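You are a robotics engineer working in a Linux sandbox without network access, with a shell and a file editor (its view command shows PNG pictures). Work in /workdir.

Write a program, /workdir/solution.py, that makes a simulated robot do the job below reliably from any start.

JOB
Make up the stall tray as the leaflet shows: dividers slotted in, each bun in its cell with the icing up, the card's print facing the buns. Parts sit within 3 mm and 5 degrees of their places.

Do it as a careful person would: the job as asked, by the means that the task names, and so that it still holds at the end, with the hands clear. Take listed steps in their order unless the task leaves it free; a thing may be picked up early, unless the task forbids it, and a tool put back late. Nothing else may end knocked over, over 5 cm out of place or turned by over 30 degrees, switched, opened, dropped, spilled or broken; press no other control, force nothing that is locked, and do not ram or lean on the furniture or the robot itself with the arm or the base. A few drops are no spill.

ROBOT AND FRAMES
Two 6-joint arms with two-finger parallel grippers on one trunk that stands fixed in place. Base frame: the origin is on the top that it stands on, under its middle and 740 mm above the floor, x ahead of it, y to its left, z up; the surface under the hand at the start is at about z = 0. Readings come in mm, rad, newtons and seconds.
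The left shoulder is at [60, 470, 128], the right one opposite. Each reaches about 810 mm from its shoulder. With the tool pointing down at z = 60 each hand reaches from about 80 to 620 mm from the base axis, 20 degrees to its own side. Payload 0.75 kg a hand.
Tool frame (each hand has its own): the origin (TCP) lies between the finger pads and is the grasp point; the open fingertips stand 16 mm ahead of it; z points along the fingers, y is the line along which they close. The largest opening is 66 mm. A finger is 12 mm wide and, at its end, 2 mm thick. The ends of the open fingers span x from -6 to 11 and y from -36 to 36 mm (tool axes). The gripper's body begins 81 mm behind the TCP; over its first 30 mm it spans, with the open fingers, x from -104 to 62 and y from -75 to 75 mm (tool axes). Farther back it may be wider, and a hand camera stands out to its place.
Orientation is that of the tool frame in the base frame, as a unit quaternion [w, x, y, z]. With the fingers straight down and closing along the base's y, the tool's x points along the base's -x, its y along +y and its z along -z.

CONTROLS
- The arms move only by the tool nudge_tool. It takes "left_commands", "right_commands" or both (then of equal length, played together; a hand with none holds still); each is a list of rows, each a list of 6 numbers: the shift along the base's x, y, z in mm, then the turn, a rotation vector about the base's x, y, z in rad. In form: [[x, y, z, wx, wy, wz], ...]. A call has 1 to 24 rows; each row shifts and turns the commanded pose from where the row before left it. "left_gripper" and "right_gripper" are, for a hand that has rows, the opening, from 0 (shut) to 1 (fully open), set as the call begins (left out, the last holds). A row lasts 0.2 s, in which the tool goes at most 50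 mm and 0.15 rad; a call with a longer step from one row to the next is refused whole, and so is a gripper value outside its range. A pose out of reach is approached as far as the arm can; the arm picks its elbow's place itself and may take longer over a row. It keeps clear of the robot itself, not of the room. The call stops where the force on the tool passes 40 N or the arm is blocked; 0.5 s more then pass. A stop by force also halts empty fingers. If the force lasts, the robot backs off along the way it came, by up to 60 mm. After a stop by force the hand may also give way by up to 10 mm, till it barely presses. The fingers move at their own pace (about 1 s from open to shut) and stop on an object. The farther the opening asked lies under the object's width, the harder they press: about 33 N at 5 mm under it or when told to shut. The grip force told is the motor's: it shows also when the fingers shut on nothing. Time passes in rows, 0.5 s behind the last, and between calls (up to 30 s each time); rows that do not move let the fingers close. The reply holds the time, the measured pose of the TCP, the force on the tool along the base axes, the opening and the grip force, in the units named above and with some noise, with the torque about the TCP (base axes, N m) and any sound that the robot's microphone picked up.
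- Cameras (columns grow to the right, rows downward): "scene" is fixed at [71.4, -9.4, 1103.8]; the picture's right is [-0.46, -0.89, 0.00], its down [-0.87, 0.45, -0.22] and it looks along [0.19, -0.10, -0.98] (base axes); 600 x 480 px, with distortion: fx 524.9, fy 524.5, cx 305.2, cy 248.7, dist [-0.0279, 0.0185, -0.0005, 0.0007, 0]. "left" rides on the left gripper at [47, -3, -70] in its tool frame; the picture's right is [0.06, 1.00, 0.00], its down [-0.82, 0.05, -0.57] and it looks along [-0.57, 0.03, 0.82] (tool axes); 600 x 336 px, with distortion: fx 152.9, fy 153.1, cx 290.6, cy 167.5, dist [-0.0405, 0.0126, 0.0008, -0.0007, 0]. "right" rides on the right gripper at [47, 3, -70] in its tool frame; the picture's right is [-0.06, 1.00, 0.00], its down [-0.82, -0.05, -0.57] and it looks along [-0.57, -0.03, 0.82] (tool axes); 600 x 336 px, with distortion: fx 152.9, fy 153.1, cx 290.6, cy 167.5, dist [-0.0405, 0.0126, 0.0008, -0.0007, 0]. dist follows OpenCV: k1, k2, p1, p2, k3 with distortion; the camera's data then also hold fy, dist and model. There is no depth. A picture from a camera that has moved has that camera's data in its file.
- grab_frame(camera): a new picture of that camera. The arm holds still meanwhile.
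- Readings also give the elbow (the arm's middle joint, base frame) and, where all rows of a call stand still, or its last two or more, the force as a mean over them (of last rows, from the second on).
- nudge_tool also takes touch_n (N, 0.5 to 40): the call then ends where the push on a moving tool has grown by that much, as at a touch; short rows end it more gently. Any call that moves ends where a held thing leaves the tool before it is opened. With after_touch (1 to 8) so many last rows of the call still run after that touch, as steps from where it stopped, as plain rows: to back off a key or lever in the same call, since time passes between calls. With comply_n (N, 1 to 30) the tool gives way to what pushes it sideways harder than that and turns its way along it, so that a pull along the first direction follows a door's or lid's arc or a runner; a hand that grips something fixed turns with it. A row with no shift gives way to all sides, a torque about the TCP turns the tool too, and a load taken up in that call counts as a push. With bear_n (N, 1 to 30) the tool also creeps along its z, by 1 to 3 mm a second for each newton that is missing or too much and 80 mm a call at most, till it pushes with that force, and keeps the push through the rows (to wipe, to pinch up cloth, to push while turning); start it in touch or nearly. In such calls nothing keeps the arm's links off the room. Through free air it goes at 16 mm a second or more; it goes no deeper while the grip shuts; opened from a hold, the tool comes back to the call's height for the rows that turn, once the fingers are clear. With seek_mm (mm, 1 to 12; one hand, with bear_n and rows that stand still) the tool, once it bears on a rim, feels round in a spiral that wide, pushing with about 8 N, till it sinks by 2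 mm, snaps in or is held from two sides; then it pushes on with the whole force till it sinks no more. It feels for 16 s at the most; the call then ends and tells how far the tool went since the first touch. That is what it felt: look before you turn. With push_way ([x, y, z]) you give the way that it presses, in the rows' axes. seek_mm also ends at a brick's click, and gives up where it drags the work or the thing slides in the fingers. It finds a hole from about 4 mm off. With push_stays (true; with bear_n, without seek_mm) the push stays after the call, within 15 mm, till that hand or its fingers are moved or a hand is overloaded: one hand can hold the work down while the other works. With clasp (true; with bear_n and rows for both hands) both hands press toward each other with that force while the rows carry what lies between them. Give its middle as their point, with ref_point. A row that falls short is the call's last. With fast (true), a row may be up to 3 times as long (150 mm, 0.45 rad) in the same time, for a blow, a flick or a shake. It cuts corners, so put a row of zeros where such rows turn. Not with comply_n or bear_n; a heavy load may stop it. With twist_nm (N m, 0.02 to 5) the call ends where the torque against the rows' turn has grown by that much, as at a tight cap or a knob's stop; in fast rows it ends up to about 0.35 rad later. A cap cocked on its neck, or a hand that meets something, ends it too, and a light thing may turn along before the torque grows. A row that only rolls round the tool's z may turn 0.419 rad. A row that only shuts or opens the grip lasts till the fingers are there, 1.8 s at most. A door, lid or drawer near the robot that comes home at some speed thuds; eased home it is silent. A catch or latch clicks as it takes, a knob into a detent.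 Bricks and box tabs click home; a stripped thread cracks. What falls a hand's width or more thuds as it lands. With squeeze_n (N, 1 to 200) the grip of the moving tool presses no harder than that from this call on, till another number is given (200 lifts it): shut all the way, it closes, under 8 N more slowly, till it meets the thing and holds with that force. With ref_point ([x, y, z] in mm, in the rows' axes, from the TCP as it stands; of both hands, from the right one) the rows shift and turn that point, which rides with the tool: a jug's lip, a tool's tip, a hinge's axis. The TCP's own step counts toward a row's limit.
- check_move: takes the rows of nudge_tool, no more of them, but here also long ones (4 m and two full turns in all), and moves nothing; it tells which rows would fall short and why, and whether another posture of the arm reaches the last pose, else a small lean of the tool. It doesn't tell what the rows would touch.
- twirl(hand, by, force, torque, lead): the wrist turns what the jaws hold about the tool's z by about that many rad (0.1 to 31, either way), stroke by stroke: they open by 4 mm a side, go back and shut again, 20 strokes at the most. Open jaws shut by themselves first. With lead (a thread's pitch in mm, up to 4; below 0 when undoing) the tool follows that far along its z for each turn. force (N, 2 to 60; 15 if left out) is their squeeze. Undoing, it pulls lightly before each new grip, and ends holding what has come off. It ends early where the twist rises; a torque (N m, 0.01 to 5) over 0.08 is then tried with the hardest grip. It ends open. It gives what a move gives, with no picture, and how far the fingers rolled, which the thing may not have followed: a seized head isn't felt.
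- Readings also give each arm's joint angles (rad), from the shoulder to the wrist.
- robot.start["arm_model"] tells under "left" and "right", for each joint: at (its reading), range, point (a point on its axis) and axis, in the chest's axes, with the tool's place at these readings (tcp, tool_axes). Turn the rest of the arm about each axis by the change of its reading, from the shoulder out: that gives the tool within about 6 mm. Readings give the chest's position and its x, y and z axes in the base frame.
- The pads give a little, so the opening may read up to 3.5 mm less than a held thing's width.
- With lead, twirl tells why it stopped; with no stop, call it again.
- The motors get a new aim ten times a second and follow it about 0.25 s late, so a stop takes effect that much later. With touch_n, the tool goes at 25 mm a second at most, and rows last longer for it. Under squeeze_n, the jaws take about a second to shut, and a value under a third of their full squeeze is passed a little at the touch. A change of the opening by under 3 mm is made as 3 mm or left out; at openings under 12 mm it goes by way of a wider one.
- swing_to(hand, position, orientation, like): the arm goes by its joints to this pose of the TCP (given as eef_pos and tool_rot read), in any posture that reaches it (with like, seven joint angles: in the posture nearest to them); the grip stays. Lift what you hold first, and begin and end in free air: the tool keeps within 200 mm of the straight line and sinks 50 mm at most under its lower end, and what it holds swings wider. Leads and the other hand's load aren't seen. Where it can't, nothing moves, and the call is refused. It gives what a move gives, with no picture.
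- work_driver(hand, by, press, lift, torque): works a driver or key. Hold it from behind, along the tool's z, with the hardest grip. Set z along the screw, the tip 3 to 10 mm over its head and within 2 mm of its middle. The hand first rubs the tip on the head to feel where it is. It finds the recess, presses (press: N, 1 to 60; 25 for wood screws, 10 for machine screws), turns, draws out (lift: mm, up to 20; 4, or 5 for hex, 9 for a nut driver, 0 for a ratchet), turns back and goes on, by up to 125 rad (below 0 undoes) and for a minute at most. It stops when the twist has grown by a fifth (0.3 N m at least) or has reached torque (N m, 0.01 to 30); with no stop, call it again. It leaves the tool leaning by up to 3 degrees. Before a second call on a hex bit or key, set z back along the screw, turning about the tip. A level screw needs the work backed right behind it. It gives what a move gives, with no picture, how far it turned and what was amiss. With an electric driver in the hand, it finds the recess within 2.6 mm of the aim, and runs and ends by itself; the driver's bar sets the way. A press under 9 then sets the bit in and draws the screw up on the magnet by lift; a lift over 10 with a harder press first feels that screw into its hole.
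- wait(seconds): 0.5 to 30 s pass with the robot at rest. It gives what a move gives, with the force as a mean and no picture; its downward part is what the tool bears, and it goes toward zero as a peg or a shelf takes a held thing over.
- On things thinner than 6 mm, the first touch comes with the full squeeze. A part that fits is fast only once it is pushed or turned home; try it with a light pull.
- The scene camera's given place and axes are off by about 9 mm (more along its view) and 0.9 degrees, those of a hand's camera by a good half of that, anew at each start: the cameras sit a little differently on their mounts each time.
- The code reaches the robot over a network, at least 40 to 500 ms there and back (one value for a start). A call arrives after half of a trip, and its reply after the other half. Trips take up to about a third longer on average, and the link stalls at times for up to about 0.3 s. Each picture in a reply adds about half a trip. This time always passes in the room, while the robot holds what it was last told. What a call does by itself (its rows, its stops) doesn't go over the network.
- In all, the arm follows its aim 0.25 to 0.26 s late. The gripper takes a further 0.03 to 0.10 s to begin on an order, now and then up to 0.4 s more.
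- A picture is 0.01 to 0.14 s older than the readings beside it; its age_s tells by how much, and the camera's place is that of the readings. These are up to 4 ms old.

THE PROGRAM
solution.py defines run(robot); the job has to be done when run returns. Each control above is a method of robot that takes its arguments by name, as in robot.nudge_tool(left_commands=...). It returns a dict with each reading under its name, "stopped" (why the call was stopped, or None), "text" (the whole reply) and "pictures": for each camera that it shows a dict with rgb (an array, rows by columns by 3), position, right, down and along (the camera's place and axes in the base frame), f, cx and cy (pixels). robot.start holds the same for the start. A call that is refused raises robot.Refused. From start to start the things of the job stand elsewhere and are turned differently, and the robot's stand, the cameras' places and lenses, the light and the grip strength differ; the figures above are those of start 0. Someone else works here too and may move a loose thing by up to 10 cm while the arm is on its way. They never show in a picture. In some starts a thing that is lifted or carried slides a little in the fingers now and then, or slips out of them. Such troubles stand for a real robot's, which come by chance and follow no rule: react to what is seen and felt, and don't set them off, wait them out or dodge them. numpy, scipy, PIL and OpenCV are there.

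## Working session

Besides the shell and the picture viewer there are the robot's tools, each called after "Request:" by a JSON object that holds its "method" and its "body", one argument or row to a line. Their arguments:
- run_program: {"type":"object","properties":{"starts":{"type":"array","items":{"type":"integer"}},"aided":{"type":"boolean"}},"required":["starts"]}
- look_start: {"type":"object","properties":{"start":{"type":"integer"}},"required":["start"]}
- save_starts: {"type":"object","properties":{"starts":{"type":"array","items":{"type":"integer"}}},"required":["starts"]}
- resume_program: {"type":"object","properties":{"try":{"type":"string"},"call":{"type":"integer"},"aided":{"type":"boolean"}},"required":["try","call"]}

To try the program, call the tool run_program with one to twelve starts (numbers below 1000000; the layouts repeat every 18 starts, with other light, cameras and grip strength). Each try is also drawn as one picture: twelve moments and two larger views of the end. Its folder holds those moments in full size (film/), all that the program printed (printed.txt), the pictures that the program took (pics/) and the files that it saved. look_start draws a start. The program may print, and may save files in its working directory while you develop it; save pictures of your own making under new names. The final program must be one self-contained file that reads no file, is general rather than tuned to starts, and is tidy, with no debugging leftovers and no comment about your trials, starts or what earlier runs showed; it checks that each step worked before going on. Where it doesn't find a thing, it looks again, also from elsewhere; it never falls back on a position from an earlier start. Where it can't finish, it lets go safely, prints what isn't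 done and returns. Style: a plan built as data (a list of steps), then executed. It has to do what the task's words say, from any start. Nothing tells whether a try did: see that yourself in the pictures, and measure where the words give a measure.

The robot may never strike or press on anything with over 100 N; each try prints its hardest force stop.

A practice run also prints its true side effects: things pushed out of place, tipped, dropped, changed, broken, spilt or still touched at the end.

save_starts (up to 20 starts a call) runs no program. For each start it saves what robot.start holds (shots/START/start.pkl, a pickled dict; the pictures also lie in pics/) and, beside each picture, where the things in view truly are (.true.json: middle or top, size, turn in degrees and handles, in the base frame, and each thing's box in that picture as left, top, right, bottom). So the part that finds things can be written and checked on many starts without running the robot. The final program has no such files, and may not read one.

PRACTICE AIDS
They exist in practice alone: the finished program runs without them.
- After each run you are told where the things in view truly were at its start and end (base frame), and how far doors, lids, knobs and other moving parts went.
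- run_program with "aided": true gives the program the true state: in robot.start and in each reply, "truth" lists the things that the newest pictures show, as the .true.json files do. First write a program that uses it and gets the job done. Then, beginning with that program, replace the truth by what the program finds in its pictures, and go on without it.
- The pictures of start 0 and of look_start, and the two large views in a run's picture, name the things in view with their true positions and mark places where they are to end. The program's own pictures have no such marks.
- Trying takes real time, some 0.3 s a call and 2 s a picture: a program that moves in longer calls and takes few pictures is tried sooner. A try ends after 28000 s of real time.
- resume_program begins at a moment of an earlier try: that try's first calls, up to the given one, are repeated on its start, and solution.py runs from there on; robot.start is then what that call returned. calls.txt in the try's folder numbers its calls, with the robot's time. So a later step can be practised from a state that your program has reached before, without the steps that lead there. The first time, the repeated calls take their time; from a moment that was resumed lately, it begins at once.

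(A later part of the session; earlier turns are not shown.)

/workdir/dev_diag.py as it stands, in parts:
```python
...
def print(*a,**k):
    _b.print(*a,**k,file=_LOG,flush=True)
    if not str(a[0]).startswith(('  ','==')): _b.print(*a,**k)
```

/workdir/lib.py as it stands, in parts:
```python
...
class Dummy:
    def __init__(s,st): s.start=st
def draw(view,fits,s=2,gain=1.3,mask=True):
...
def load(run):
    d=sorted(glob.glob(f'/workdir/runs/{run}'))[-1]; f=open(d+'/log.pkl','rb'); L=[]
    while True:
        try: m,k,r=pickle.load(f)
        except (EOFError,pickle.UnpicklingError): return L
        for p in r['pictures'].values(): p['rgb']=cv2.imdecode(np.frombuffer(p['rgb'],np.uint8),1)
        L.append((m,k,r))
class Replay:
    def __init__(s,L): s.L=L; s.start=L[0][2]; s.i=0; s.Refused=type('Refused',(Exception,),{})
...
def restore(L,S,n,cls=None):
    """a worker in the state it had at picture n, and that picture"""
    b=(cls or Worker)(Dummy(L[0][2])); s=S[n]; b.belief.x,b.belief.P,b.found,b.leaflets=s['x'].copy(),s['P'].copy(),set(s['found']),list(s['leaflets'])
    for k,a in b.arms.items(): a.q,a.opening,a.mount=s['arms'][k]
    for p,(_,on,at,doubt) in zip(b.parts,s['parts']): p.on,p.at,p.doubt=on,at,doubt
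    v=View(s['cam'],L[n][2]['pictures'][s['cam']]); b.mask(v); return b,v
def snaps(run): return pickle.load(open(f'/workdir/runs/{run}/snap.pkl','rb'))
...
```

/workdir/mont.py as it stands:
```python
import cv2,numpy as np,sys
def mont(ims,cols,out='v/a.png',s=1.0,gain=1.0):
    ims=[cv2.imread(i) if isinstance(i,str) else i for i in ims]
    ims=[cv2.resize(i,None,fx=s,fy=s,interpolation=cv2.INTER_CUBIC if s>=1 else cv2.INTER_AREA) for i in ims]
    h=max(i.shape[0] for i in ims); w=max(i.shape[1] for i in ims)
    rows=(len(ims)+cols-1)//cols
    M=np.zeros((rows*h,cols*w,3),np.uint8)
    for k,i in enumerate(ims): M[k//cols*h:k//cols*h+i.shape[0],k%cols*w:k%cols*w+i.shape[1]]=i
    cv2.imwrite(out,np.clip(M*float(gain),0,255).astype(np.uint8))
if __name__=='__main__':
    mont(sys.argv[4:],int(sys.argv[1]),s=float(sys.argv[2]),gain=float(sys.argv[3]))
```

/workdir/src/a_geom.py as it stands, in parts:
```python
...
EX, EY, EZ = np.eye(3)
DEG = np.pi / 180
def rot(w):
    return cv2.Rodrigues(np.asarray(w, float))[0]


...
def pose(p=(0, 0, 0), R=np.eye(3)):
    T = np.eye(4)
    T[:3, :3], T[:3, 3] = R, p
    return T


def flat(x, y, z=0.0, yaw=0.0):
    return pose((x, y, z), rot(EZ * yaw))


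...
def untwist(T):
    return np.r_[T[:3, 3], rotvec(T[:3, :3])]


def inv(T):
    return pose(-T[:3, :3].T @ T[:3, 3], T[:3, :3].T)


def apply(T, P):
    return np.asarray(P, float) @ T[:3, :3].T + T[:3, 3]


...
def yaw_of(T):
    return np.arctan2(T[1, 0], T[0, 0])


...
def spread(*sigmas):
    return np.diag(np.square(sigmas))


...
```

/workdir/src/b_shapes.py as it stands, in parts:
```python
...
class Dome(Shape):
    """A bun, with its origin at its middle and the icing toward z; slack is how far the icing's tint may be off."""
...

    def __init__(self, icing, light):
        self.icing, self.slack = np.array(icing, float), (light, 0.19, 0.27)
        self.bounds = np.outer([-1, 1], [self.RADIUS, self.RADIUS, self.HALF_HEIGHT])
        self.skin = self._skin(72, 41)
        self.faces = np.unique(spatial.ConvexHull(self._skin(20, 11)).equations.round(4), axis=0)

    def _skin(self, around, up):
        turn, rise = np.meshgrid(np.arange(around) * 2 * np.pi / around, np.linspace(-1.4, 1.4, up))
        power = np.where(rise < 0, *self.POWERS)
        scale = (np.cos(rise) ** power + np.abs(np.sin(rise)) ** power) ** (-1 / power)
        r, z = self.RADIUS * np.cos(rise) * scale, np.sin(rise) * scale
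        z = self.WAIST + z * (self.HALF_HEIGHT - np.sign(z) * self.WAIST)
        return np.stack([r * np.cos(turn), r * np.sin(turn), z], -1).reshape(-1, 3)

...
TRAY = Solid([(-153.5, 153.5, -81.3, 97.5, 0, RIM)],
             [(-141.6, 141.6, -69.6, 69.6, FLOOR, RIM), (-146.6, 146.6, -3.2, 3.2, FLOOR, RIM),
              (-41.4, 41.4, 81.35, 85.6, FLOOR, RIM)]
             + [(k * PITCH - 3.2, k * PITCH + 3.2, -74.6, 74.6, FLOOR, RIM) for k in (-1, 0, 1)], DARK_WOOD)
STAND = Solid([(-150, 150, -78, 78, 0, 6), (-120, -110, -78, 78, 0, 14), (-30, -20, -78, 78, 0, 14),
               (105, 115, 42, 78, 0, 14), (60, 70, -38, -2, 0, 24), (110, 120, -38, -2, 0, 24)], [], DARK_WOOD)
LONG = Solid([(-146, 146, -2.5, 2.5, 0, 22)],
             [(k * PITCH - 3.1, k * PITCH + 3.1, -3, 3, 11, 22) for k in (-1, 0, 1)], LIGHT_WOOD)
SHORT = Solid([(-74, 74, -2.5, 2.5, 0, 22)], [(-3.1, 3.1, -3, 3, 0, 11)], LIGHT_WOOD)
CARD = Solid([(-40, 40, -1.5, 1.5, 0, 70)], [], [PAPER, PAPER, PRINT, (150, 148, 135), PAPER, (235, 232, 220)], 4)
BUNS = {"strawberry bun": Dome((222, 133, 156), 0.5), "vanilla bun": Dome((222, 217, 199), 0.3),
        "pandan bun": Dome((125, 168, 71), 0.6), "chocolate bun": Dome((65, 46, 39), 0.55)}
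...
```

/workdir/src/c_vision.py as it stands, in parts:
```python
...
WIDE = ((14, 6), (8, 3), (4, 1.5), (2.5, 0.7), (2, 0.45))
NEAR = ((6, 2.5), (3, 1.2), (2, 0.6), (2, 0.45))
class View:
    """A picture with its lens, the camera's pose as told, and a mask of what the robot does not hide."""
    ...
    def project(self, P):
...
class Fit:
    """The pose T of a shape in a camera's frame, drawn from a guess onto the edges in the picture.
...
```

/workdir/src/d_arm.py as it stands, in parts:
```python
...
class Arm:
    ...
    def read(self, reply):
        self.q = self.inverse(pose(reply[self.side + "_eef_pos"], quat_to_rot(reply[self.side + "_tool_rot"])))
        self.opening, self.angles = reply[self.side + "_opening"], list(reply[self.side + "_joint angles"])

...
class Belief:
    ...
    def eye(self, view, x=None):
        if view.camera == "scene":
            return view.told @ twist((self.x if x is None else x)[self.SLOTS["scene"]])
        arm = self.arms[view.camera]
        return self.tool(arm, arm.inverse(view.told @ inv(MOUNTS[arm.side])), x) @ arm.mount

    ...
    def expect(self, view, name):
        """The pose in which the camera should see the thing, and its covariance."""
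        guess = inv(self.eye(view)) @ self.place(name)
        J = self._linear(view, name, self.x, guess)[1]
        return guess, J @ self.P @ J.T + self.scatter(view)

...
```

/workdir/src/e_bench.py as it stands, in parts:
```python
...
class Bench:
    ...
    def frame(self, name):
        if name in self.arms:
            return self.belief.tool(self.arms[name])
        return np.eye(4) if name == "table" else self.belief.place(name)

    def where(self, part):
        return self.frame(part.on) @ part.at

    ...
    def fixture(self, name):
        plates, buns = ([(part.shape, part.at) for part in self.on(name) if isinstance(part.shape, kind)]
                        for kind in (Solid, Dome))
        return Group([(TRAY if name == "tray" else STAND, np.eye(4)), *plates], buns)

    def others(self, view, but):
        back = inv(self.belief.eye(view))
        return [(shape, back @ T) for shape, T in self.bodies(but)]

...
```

View /workdir/v/a.png

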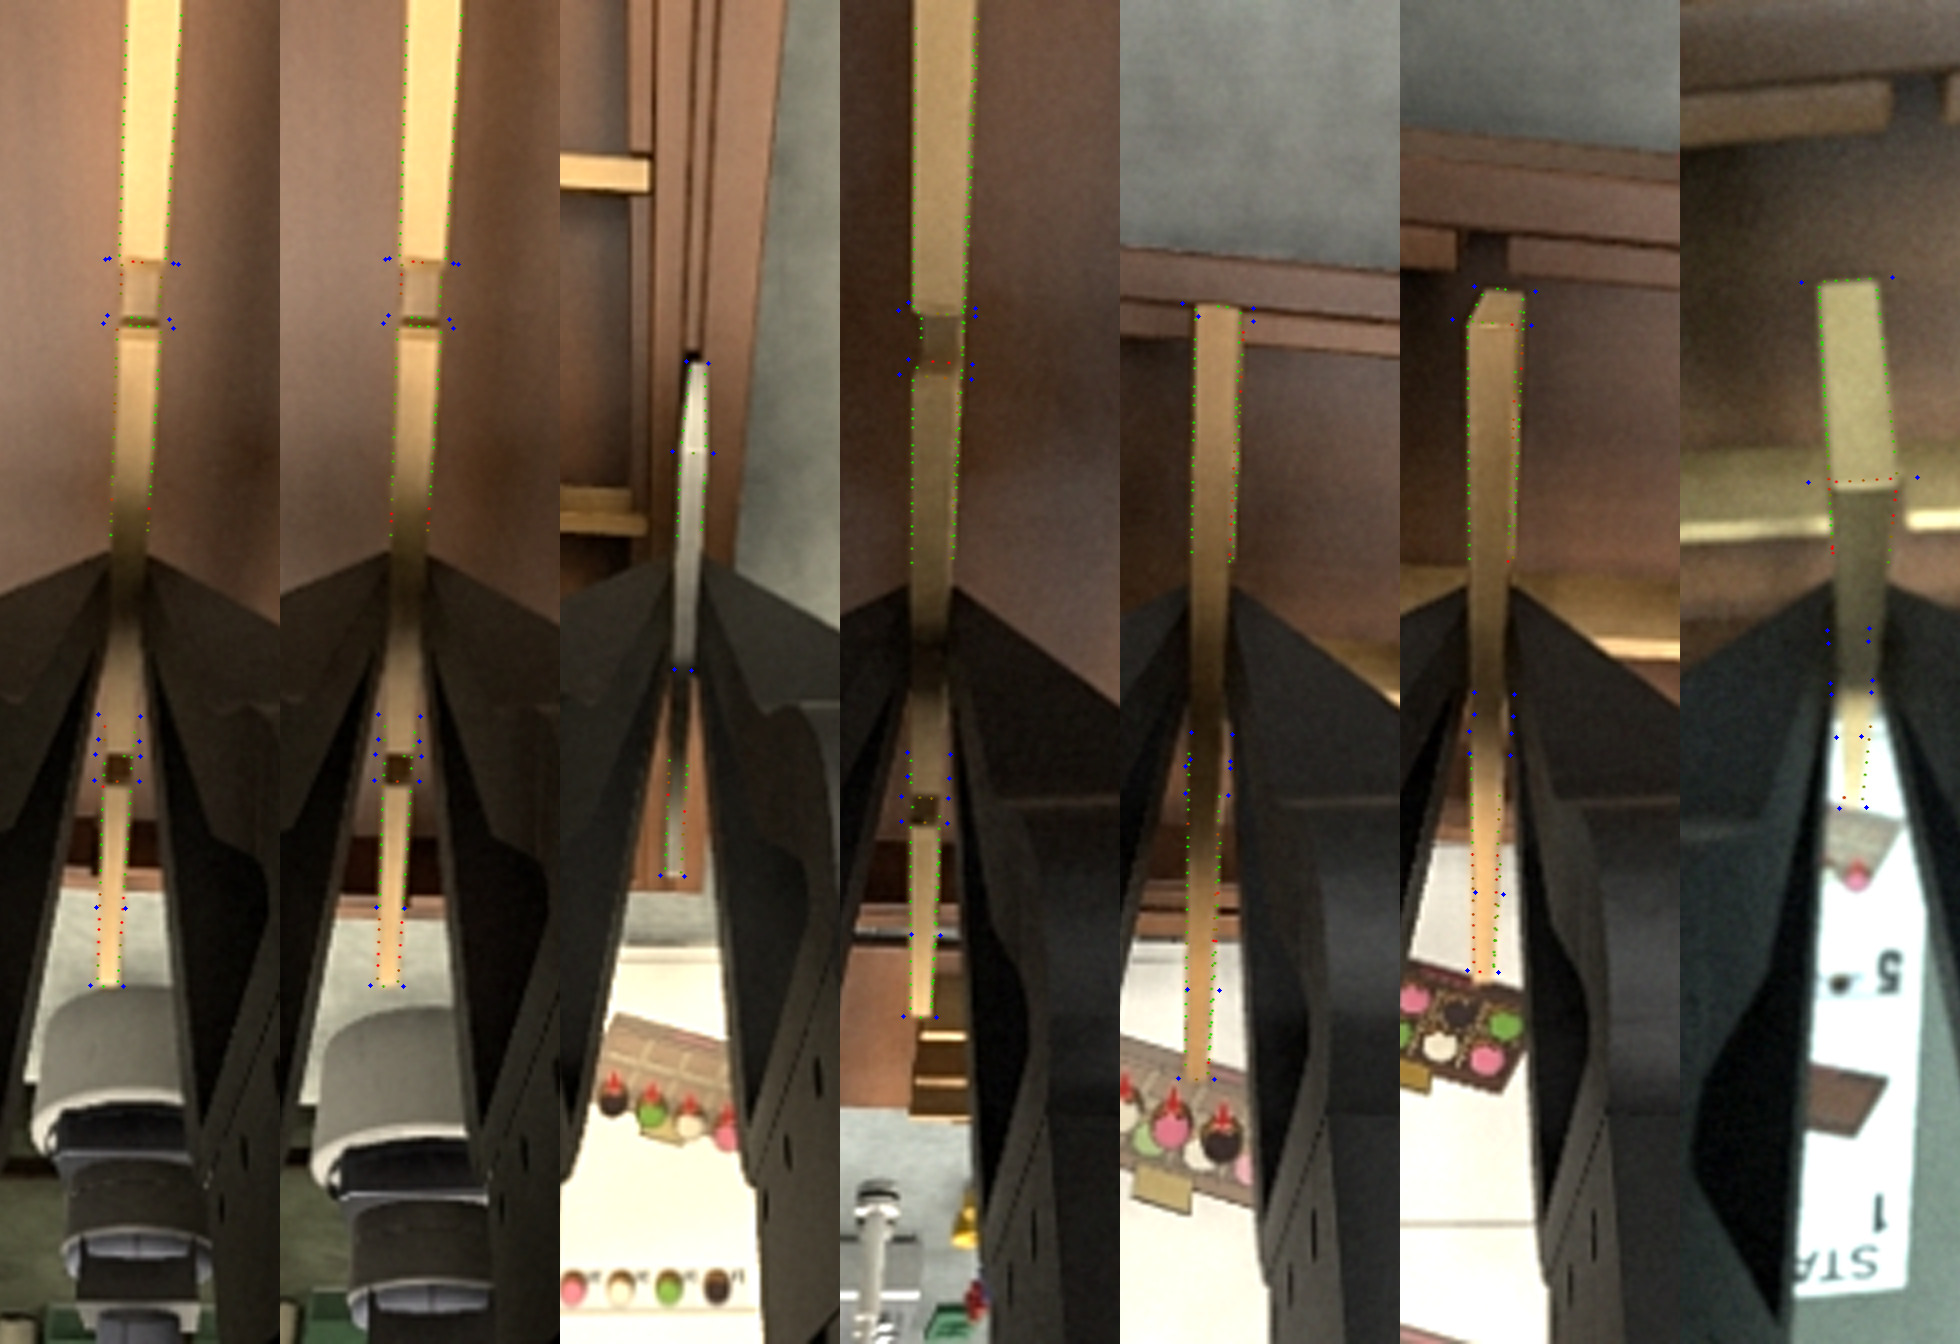

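```bash
cd /workdir && cat > t27.py <<'E'
from lib import *
run='010_start0'; L=load(run); S=snaps(run)
print([(n,S[n]['caller']) for n in sorted(S) if n>168][:60])
print(L[170][2].keys()); 
for t in S[sorted(S)[-1]]['truth']: print({k:v for k,v in t.items() if k!='box'})
E
python3 t27.py | cut -c1-1500; sed -n '/step 6/,/step 8/p' runs/010_start0/diag.txt | cut -c1-150 | head -50
```

```text
[(172, 'check_plate'), (175, 'take_bun'), (177, 'take_bun'), (181, 'take_bun'), (183, 'seen_off'), (185, 'seen_off'), (187, 'seen_off'), (189, 'seen_off'), (191, 'seen_off'), (193, 'seen_off'), (195, 'seen_off'), (198, 'set_in_cell'), (200, 'take_stock'), (202, 'take_bun'), (204, 'take_bun'), (208, 'take_bun'), (210, 'seen_off'), (212, 'seen_off'), (214, 'seen_off'), (216, 'seen_off'), (218, 'seen_off'), (221, 'set_in_cell'), (224, 'take_bun'), (226, 'take_stock'), (228, 'take_bun'), (230, 'take_bun'), (234, 'take_bun'), (236, 'seen_off'), (238, 'seen_off'), (240, 'seen_off'), (242, 'seen_off'), (244, 'seen_off'), (246, 'seen_off'), (248, 'seen_off'), (250, 'seen_off'), (252, 'seen_off'), (255, 'set_in_cell'), (257, 'take_stock'), (259, 'take_bun'), (261, 'take_bun'), (265, 'take_bun'), (267, 'seen_off'), (269, 'seen_off'), (271, 'seen_off'), (274, 'set_in_cell'), (277, 'take_stock'), (279, 'take_bun'), (281, 'take_bun'), (285, 'take_bun'), (287, 'seen_off'), (289, 'seen_off'), (291, 'seen_off'), (293, 'seen_off'), (295, 'seen_off'), (297, 'seen_off'), (299, 'seen_off'), (302, 'set_in_cell'), (304, 'take_bun'), (306, 'take_bun'), (310, 'take_bun')]
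dict_keys(['stopped', 'text', 'time', 'left_eef_pos', 'left_tool_rot', 'left_wrist_force', 'left_moment', 'left_opening', 'left_gripper_force', 'left_joint angles', 'left_elbow', 'right_eef_pos', 'right_tool_rot', 'right_wrist_force', 'right_moment', 'right_opening', 'right_gripper_force', 'right_joint angles', 'right_elbow', "left joints allow a turn about the tool's z of", 'chest position', 'chest axes', 'truth', 'pictures'])
{'name': 'wooden stall tray', 'centre': [311.0, 3.0, 14.0], 'size': [307.0, 179.0, 28.0], 'yaw': -5.0, 'tilt': 0, 'foot_top_z': [0.0, 28.0]}
{'name': 'long divider', 'centre': [310.0, -5.0, 17.0], 'size': [292.0, 5.0, 22.0], 'yaw': 175.0, 'tilt': 0, 'foot_top_z': [6.0, 28.0]}
{'name': 'short divider', 'centre': [382.0, -11.0, 17.0], 'size': [148.0, 5.0, 22.0], 'yaw': -95.0, 'tilt': 0, 'foot_top_z': [6.0, 28.0]}
{'name': 'short divider', 'centre': [310.0, -5.0, 17.0], 'size': [148.0, 5.0, 22.0], 'yaw': -95.0, 'tilt': 0, 'foot_top_z': [6.0, 28.0]}
{'name': 'short divider', 'centre': [239.0, 1.0, 17.0], 'size': [148.0, 5.0, 22.0], 'yaw': -95.0, 'tilt': 0, 'foot_top_z': [6.0, 28.0]}
{'name': 'stall card', 'centre': [317.0, 78.0, 41.0], 'size': [80.0, 3.0, 70.0], 'yaw': -5.0, 'tilt': 1, 'foot_top_z': [6.0, 76.0]}
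{'name': 'strawberry bun', 'centre': [320.0, -454.0, 19.0], 'size': [56.0, 56.0, 38.0], 'yaw': -5.0, 'tilt': 0, 'foot_top_z': [0.0, 38.0]}
{'name': 'vanilla bun', 'centre': [328.0, -542.0, 19.0], 'size': [56.0, 56.0, 38.0], 'yaw': 99.0, 'tilt': 0, 'foot_top_z': [0.0, 38.0]}
{'name': 'pandan bun', 'centre': [354.0, 27.0, 25.0], 'size': [56.0, 56.0, 38.0], 'yaw': -16.0, 'tilt': 0, 'foot_top_z': [6.0, 44.0]}
{'name': 'chocolate bun', 'centre': [482.0, -165.0, 19.0], 'size': [56.0, 56.0, 38.0], 'yaw': -102.0, 'tilt': 0, 'foot_top_z': [0.0, 38.0]}
{'name': 'pandan bun', 'centre': [395.0, -303.0, 19.0], 'size': [56.0, 56.0, 38.0], 'yaw': -165.0, 'tilt': 0, 'foot_top_z': [0.0, 38.0]}
{'name': 'chocolate bun', 'centre': [270.0, -321.0, 19.0], 'size': [56.0, 56.0, 38.0], 'yaw': 11.0, 'tilt': 0, 'foot_top_z': [0.0, 38.0]}
{'name': 'strawberry bun', 'centre': [206.0, 40.0, 25.0], 'size': [56.0, 56.0, 38.0], 'yaw': 55.0, 'tilt': 0, 'foot_top_z': [6.0, 44.0]}
{'name': 'vanilla bun', 'centre': [277.0, 34.0, 25.0], 'size': [56.0, 56.0, 38.0], 'yaw': -91.0, 'tilt': 0, 'foot_top_z': [6.0, 44.0]}
{'name': 'rod guide', 'centre': [300.0, 470.0, 8.0], 'size': [37.0, 37.0, 16.0], 'yaw': -90.0, 'tilt': 0, 'foot_top_z': [0.0, 16.0]}
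{'name': 'thumb nut', 'centre': [235.0, 555.0, 11.0], 'size': [28.0, 28.0, 22.0], 'yaw': -90.0, 'tilt': 0, 'foot_top_z': [0.0, 22.0]}
== step 6 strawberry bun table t 434.6 call 172
     175 spot strawberry bun table [-0.02 -0.05  0.09]
     177 spot strawberry bun table [ 0.94  0.49 -1.27]
     181 took right open 48.3 at [ 1.59 -0.27 10.04] F 3.3
     183 seen [-114.05   39.39   85.3 ] tilt 0.2 true-seen [0.53 0.77 2.7 ] tilt 1
     185 seen [-107.72   34.74   49.48] tilt 1.7 true-seen [ 1.6  -0.08  4.52] tilt 1
     187 seen [-105.62   36.45   24.33] tilt 1.1 true-seen [1.36 0.35 2.67] tilt 2
     189 seen [-105.43   37.27   35.81] tilt 0.6 true-seen [0.1  0.46 1.19] tilt 3
     191 seen [-109.31   37.17   25.43] tilt 1.0 true-seen [-0.01  0.28  1.57] tilt 3
     193 seen [-107.4    34.97   32.76] tilt 1.2 true-seen [ 1.28 -0.31  2.24] tilt 2
     195 seen [-107.09   35.89   23.93] tilt 0.6 true-seen [-0.1  -0.3   2.07] tilt 2
     198 spot strawberry bun tray [ 1.98 -2.74  2.57]
step 6: the strawberry bun is not in the middle of its cell
== step 6 strawberry bun tray t 535.6 call 200
     202 spot strawberry bun tray [ 1.02 -0.29 -1.1 ]
     204 spot strawberry bun table [-0.53 -0.31  0.87]
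     208 took right open 48.0 at [ 0.43 -0.45 13.21] F 3.8
     210 seen [-106.16   38.86   86.92] tilt 0.5 true-seen [ 0.83 -1.14  3.08] tilt 1
     212 seen [-106.58   35.09   52.94] tilt 0.7 true-seen [ 0.46 -0.43  2.06] tilt 1
     214 seen [-105.91   36.13   23.03] tilt 0.5 true-seen [ 0.79 -1.4   2.97] tilt 1
     216 seen [-106.94   34.63   30.05] tilt 1.2 true-seen [ 0.89 -0.96  1.95] tilt 1
     218 seen [-107.79   36.83   26.29] tilt 0.5 true-seen [ 0.6  -1.24  1.71] tilt 2
     221 spot strawberry bun tray [ 0.31 -1.13  1.91]
     221 check [ 0.4  -1.1   1.91] true [ 0.81 -0.41  0.  ]
== step 7 vanilla bun table t 603.0 call 221
     224 spot vanilla bun table [-0.02 -0.04  0.08]
step 7: the vanilla bun or its neighbour has been moved
== step 7 vanilla bun table t 615.7 call 226
     228 spot vanilla bun table [ 7.92 -7.79 -3.56]
     230 spot vanilla bun table [-0.77  0.38  1.24]
     234 took right open 47.7 at [ 1.75 -0.76 12.71] F 5.3
     236 seen [-41.65  37.79  86.07] tilt 0.9 true-seen [-0.34 -2.66  2.93] tilt 1
     238 seen [-37.7   36.07  51.03] tilt 0.7 true-seen [-0.23 -1.65  2.97] tilt 2
     240 seen [-35.7   34.58  25.66] tilt 1.0 true-seen [-0.24 -0.02  2.34] tilt 3
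     242 seen [-34.7   37.2   28.85] tilt 0.8 true-seen [-1.31 -1.64  3.15] tilt 3
     244 seen [-38.17  33.87  26.67] tilt 1.4 true-seen [1.16 1.62 0.33] tilt 4
     246 seen [-35.37  38.23  30.21] tilt 1.1 true-seen [1.07 1.45 0.79] tilt 5
     248 seen [-34.23  40.77  23.56] tilt 0.8 true-seen [ 0.93 -1.02  3.44] tilt 5
     250 seen [-33.23  37.61  28.95] tilt 1.0 true-seen [-0.78 -1.92  4.05] tilt 5
     252 seen [-35.49  36.72  23.2 ] tilt 1.7 true-seen [-0.45 -2.16  3.8 ] tilt 6
     255 spot vanilla bun tray [-2.72 -2.24  1.63]
step 7: the vanilla bun is not in the middle of its cell
== step 7 vanilla bun tray t 734.2 call 257
     259 spot vanilla bun tray [-4.81  3.96 -0.19]
     261 spot vanilla bun table [-0.03 -0.47 -0.12]
     265 took left open 48.6 at [-1.02 -0.04 14.55] F 4.3
     267 seen [-29.86  34.73  84.26] tilt 0.6 true-seen [0.9  0.32 2.74] tilt 2
     269 seen [-34.73  35.32  50.94] tilt 0.3 true-seen [0.71 0.37 3.06] tilt 1
     271 seen [-35.59  35.68  23.56] tilt 0.1 true-seen [1.5  1.01 3.44] tilt 1
     274 spot vanilla bun tray [3.21 1.23 0.89]
```

```bash
cd /workdir && cat > t27.py <<'E'
from lib import *
run='010_start0'; L=load(run); S=snaps(run); ims=[]
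for n in map(int,sys.argv[1:]):
    b,v=restore(L,S,n); s=S[n]
    tr=[t for t in s['truth'] if 'tray' in t['name']][0]; Tt=flat(*tr['centre'][:2],0,tr['yaw']*DEG)@flat(0,-8.1)
    f=Fit(v,b.fixture('tray'),*b.belief.expect(v,'tray'),b.others(v,['tray']),WIDE)
    hand=b.frame(v.camera)[:3,3]
    t=min([t for t in s['truth'] if 'bun' in t['name']],key=lambda t:np.linalg.norm(t['centre']-hand))
    T=f.T@inv(Tt)@pose(t['centre']); sh=BUNS[t['name']]
    P=apply(T,sh.skin); uv=v.project(P); h=cv2.convexHull(uv.astype(np.float32))
    im=draw(v,[],4,1.5,False); cv2.polylines(im,[((h+.5)*4-.5).astype(np.int32)],True,(255,255,0),1,cv2.LINE_AA)
    ims.append(im[4*60:4*290,4*190:4*390])
mont(ims,3)
E
python3 t27.py 187 198 240 255 299 302
```

```text
(no output)
```

View /workdir/v/a.png

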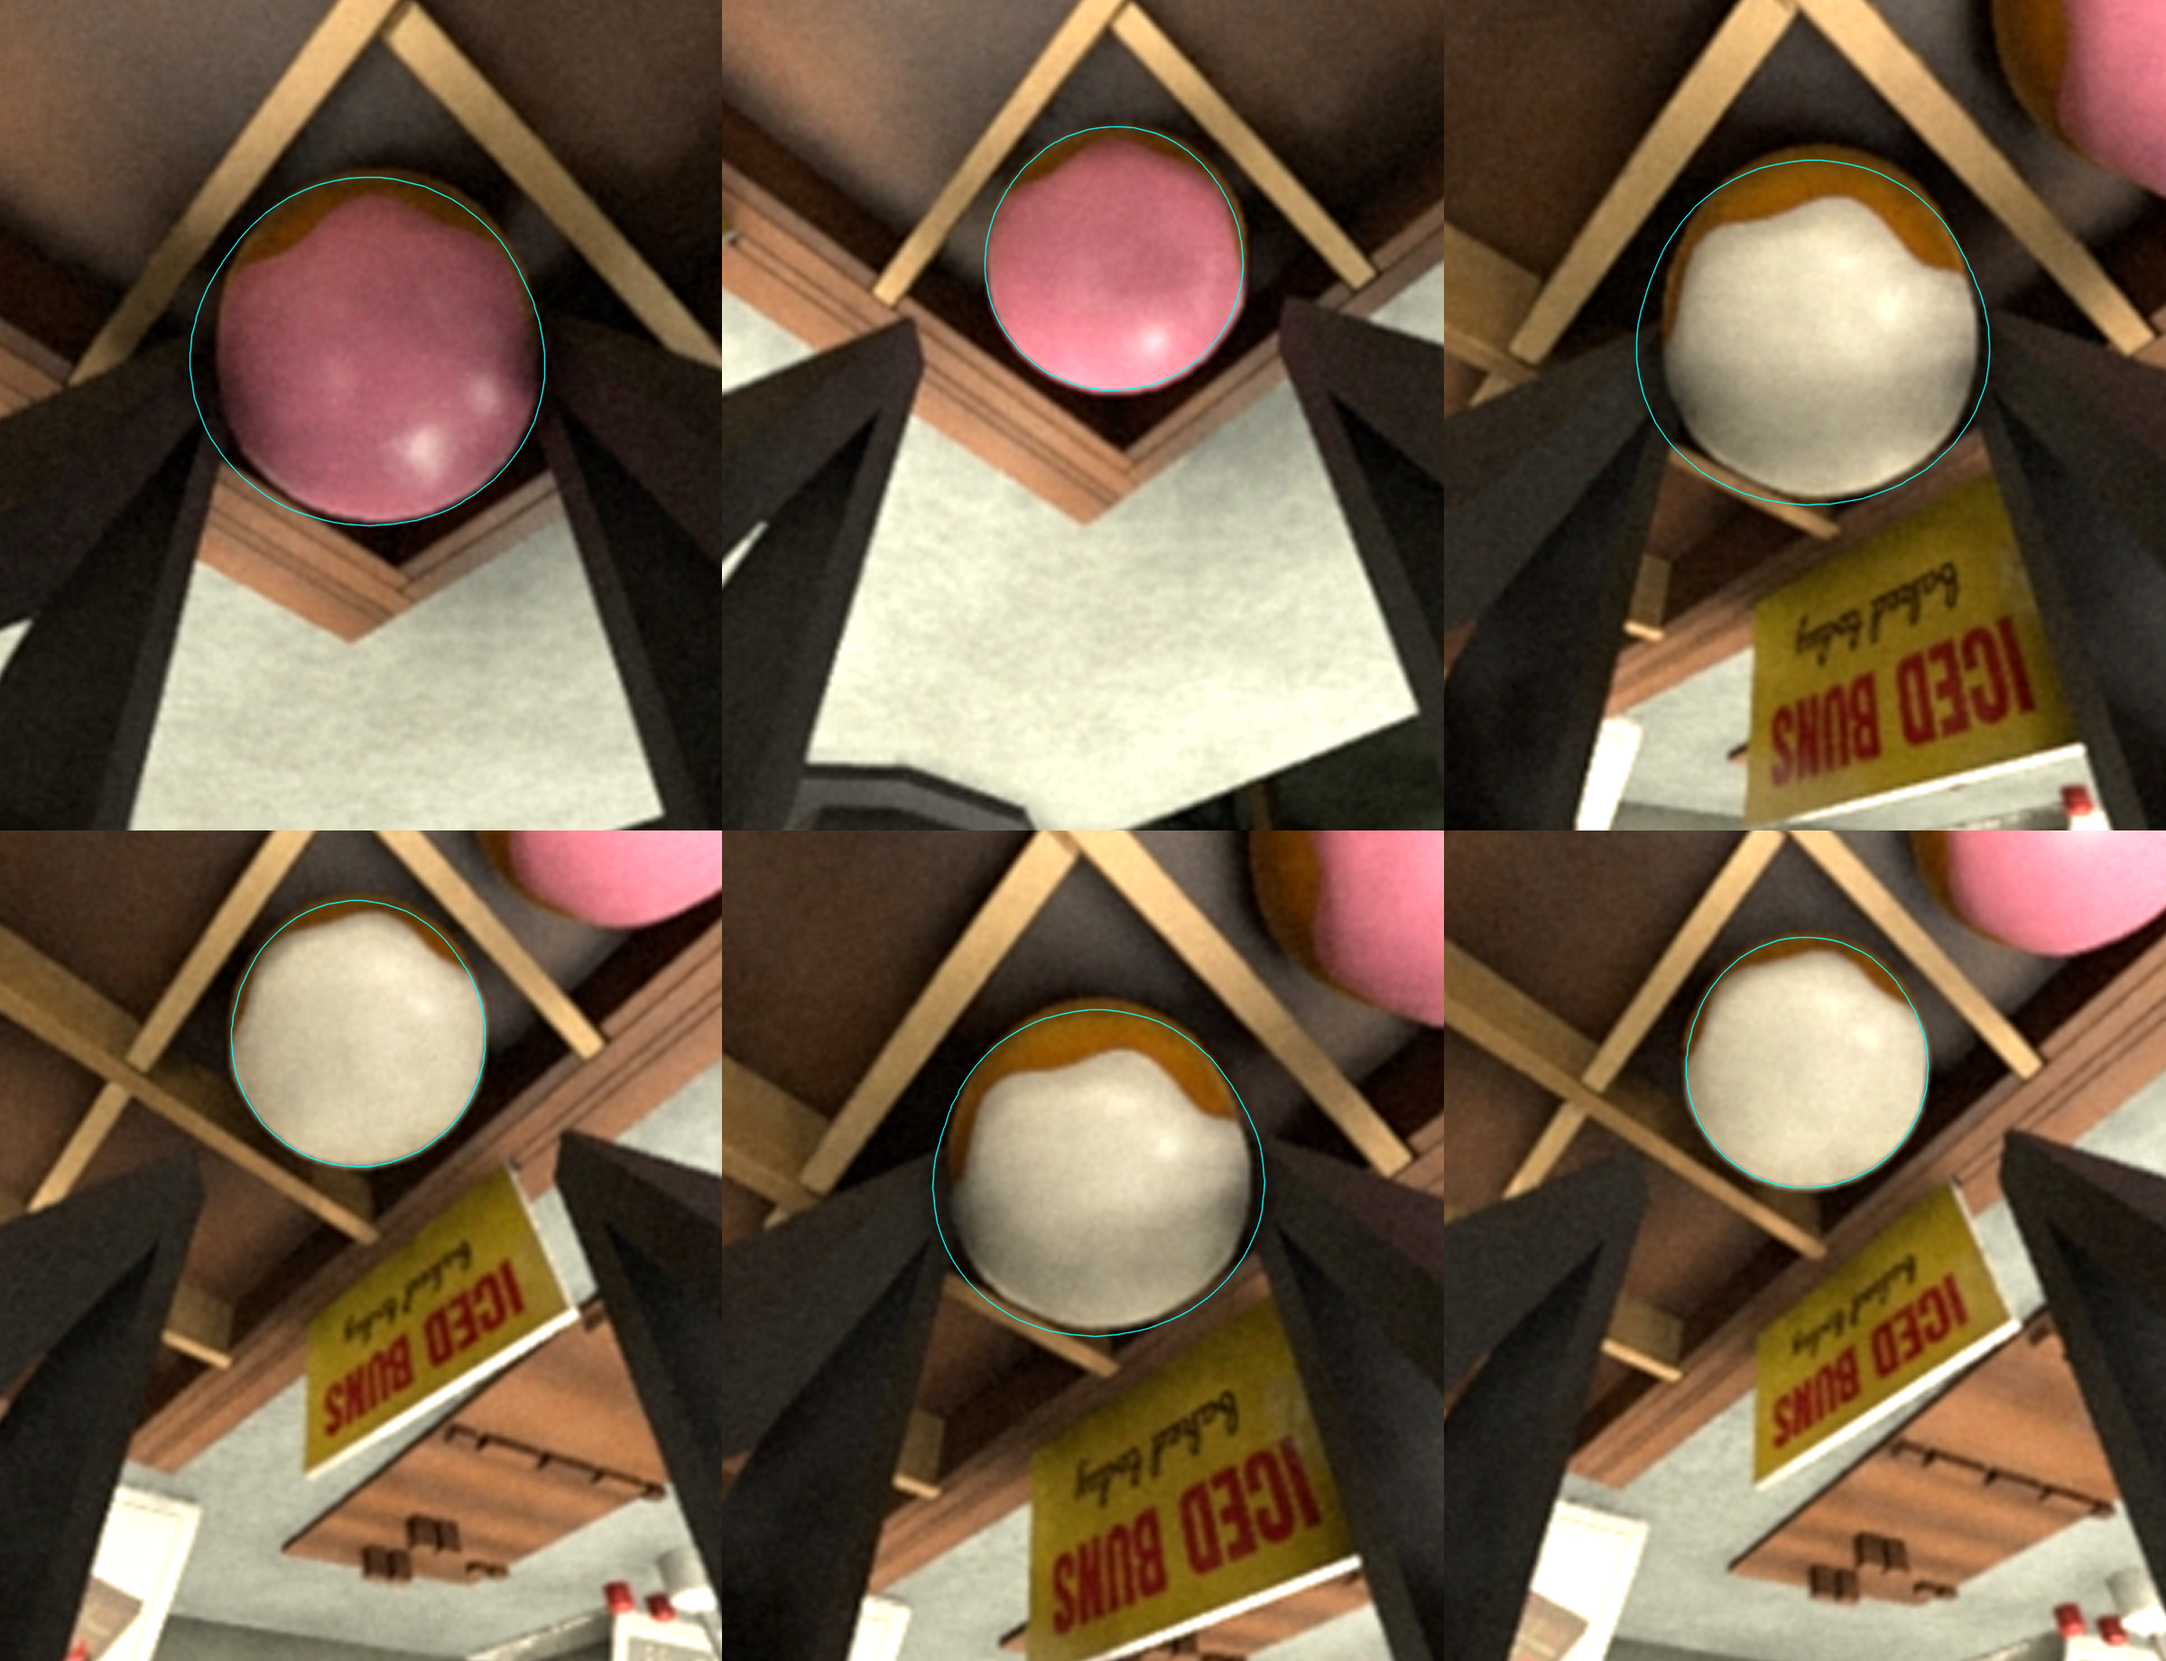

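```bash
cd /workdir && python3 - <<'E'
import re
s=open('src/b_shapes.py').read()
s=s.replace('''    def __init__(self, icing, light):
        self.icing, self.slack = np.array(icing, float), (light, 0.19, 0.27)
        self.bounds = np.outer([-1, 1], [self.RADIUS, self.RADIUS, self.HALF_HEIGHT])
        self.skin = self._skin(72, 41)
        self.faces = np.unique(spatial.ConvexHull(self._skin(20, 11)).equations.round(4), axis=0)
''','''    def __init__(self, icing, light, stretch=(1, 1, 1)):
        self.icing, self.slack = np.array(icing, float), (light, 0.19, 0.27)
        self.bounds = np.outer([-1, 1], [self.RADIUS, self.RADIUS, self.HALF_HEIGHT])
        self.skin = self._skin(72, 41) * stretch
        self.faces = np.unique(spatial.ConvexHull(self._skin(20, 11) * stretch).equations.round(4), axis=0)

    def squeezed(self, opening):
        """The bun as it bulges between fingers that close along its y."""
        across = min((opening + 1) / (2 * self.RADIUS), 1)
        return Dome(self.icing, self.slack[0], across ** np.array([-0.25, 1, -0.25]))
''')
open('src/b_shapes.py','w').write(s)
E
cat > bunset.py <<'E'
"""bunset.py OUT RUN... : close-ups of buns with their true pose in the camera (through the tray's fit)"""
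from lib import *
out=[]
for run in sys.argv[2:]:
  L=load(run); S=snaps(run)
  for n in sorted(S):
    s=S[n]
    if s['cam']=='scene' or s['caller'] not in('seen_off','set_in_cell','check_bun','hover') : continue
    b,v=restore(L,S,n); tr=[t for t in s['truth'] if 'tray' in t['name']]
    if not tr: continue
    Tt=flat(*tr[0]['centre'][:2],0,tr[0]['yaw']*DEG)@flat(0,-8.1)
    f=Fit(v,b.fixture('tray'),*b.belief.expect(v,'tray'),b.others(v,['tray']),WIDE)
    H=b.frame(v.camera); t=min([t for t in s['truth'] if 'bun' in t['name']],key=lambda t:np.linalg.norm(t['centre']-H[:3,3]))
    T=f.T@inv(Tt)@pose(t['centre'],rot(EZ*(yaw_of(H@flat(0,0,0,np.pi/2))-np.pi/2)))
    part=min([p for p in b.parts if p.name==t['name'] and p.on!='lost'],key=lambda p:np.linalg.norm(b.where(p)[:3,3]-H[:3,3]))
    nm={TRAY:'TRAY',STAND:'STAND',LONG:'LONG',SHORT:'SHORT',CARD:'CARD'}
    oth=[(nm[sh],f.T@inv(inv(b.belief.eye(v))@b.frame('tray'))@X) for sh,X in b.others(v,[part]) if sh in nm]
    pic=dict(L[n][2]['pictures'][v.camera]); pic['rgb']=cv2.imencode('.png',pic['rgb'])[1]
    out.append(dict(run=run,n=n,cam=v.camera,pic=pic,free=np.packbits(v.free),T=T,tray=f.T,name=t['name'],held=b.arms[v.camera].opening<58,opening=b.arms[v.camera].opening,tilt=t['tilt'],others=oth,rel=apply(inv(Tt),t['centre']),mount=b.arms[v.camera].mount))
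pickle.dump(out,open(sys.argv[1],'wb')); print(len(out))
E
python3 bunset.py buns1.pkl 010_start0
cat >> lib.py <<'E'
def bunset(f):
    C=pickle.load(open(f,'rb'))
    for c in C:
        v=View(c['cam'],dict(c['pic'],rgb=cv2.imdecode(c['pic']['rgb'],1))); v.free=np.unpackbits(c['free']).reshape(v.free.shape); c['v']=v
        c['others']=[(globals()[s],T) for s,T in c['others']]
    return C
E
cat > t28.py <<'E'
from lib import *
C=bunset('buns1.pkl')
def ev(cs,mk,zs=3):
    R=[]
    for c in cs:
        f=Fit(c['v'],mk(c),c['T'],spread(3,3,zs,.001,.001,.001),c['others'],NEAR); R.append([f.score,*untwist(inv(c['T'])@f.T)[:3]])
    R=np.array(R); return 'score %.3f'%R[:,0].mean(),'bias',R[:,1:].mean(0),'sd',R[:,1:].std(0)
F=[c for c in C if not c['held']]; H=[c for c in C if c['held']][::2]; print(len(F),len(H))
for r,w,p in [(27,-1,(4,2.8)),(27.5,-1,(4,2.8)),(28,-1,(4,2.8)),(28,-1,(4,2.4)),(28,-4,(4,2.4)),(28,-4,(3,2.6)),(28,-6,(3,2.6)),(28,-3,(3,2.2))]:
    Dome.RADIUS,Dome.WAIST,Dome.POWERS=r,w,p
    print(r,w,p,*ev(F,lambda c:Dome(BUNS[c['name']].icing,.5)))
    print('      held',*ev(H,lambda c:Dome(BUNS[c['name']].icing,.5).squeezed(c['opening'])))
E
python3 t28.py
```

```text
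40
6 17
27 -1 (4, 2.8) score 0.730 bias [-0.5   0.07  1.34] sd [0.61 0.51 0.9 ]
      held score 0.718 bias [-0.93  0.53 -0.98] sd [0.6  0.66 0.58]
27.5 -1 (4, 2.8) score 0.729 bias [ 0.2   0.05 -0.57] sd [0.43 0.48 0.9 ]
      held score 0.677 bias [-0.24  0.65 -2.02] sd [0.76 0.5  0.64]
28 -1 (4, 2.8) score 0.727 bias [ 0.88  0.03 -2.43] sd [0.29 0.46 0.83]
      held score 0.620 bias [ 0.29  0.45 -2.59] sd [0.98 0.7  0.96]
28 -1 (4, 2.4) score 0.727 bias [ 0.81  0.04 -0.79] sd [0.34 0.48 0.94]
      held score 0.629 bias [ 0.09  0.59 -1.26] sd [0.84 0.54 0.67]
28 -4 (4, 2.4) score 0.737 bias [0.77 0.07 0.83] sd [0.35 0.44 0.81]
      held score 0.584 bias [ 0.16  0.66 -0.27] sd [0.81 0.55 0.72]
28 -4 (3, 2.6) score 0.738 bias [0.66 0.06 0.03] sd [0.36 0.44 0.84]
      held score 0.619 bias [ 0.11  0.66 -1.2 ] sd [0.63 0.55 0.57]
28 -6 (3, 2.6) score 0.745 bias [0.66 0.07 0.96] sd [0.35 0.42 0.68]
      held score 0.593 bias [ 0.18  0.71 -0.28] sd [0.64 0.51 1.02]
28 -3 (3, 2.2) score 0.723 bias [0.54 0.04 1.56] sd [0.47 0.45 1.11]
      held score 0.642 bias [-0.42  0.58  0.7 ] sd [0.53 0.55 0.62]
```

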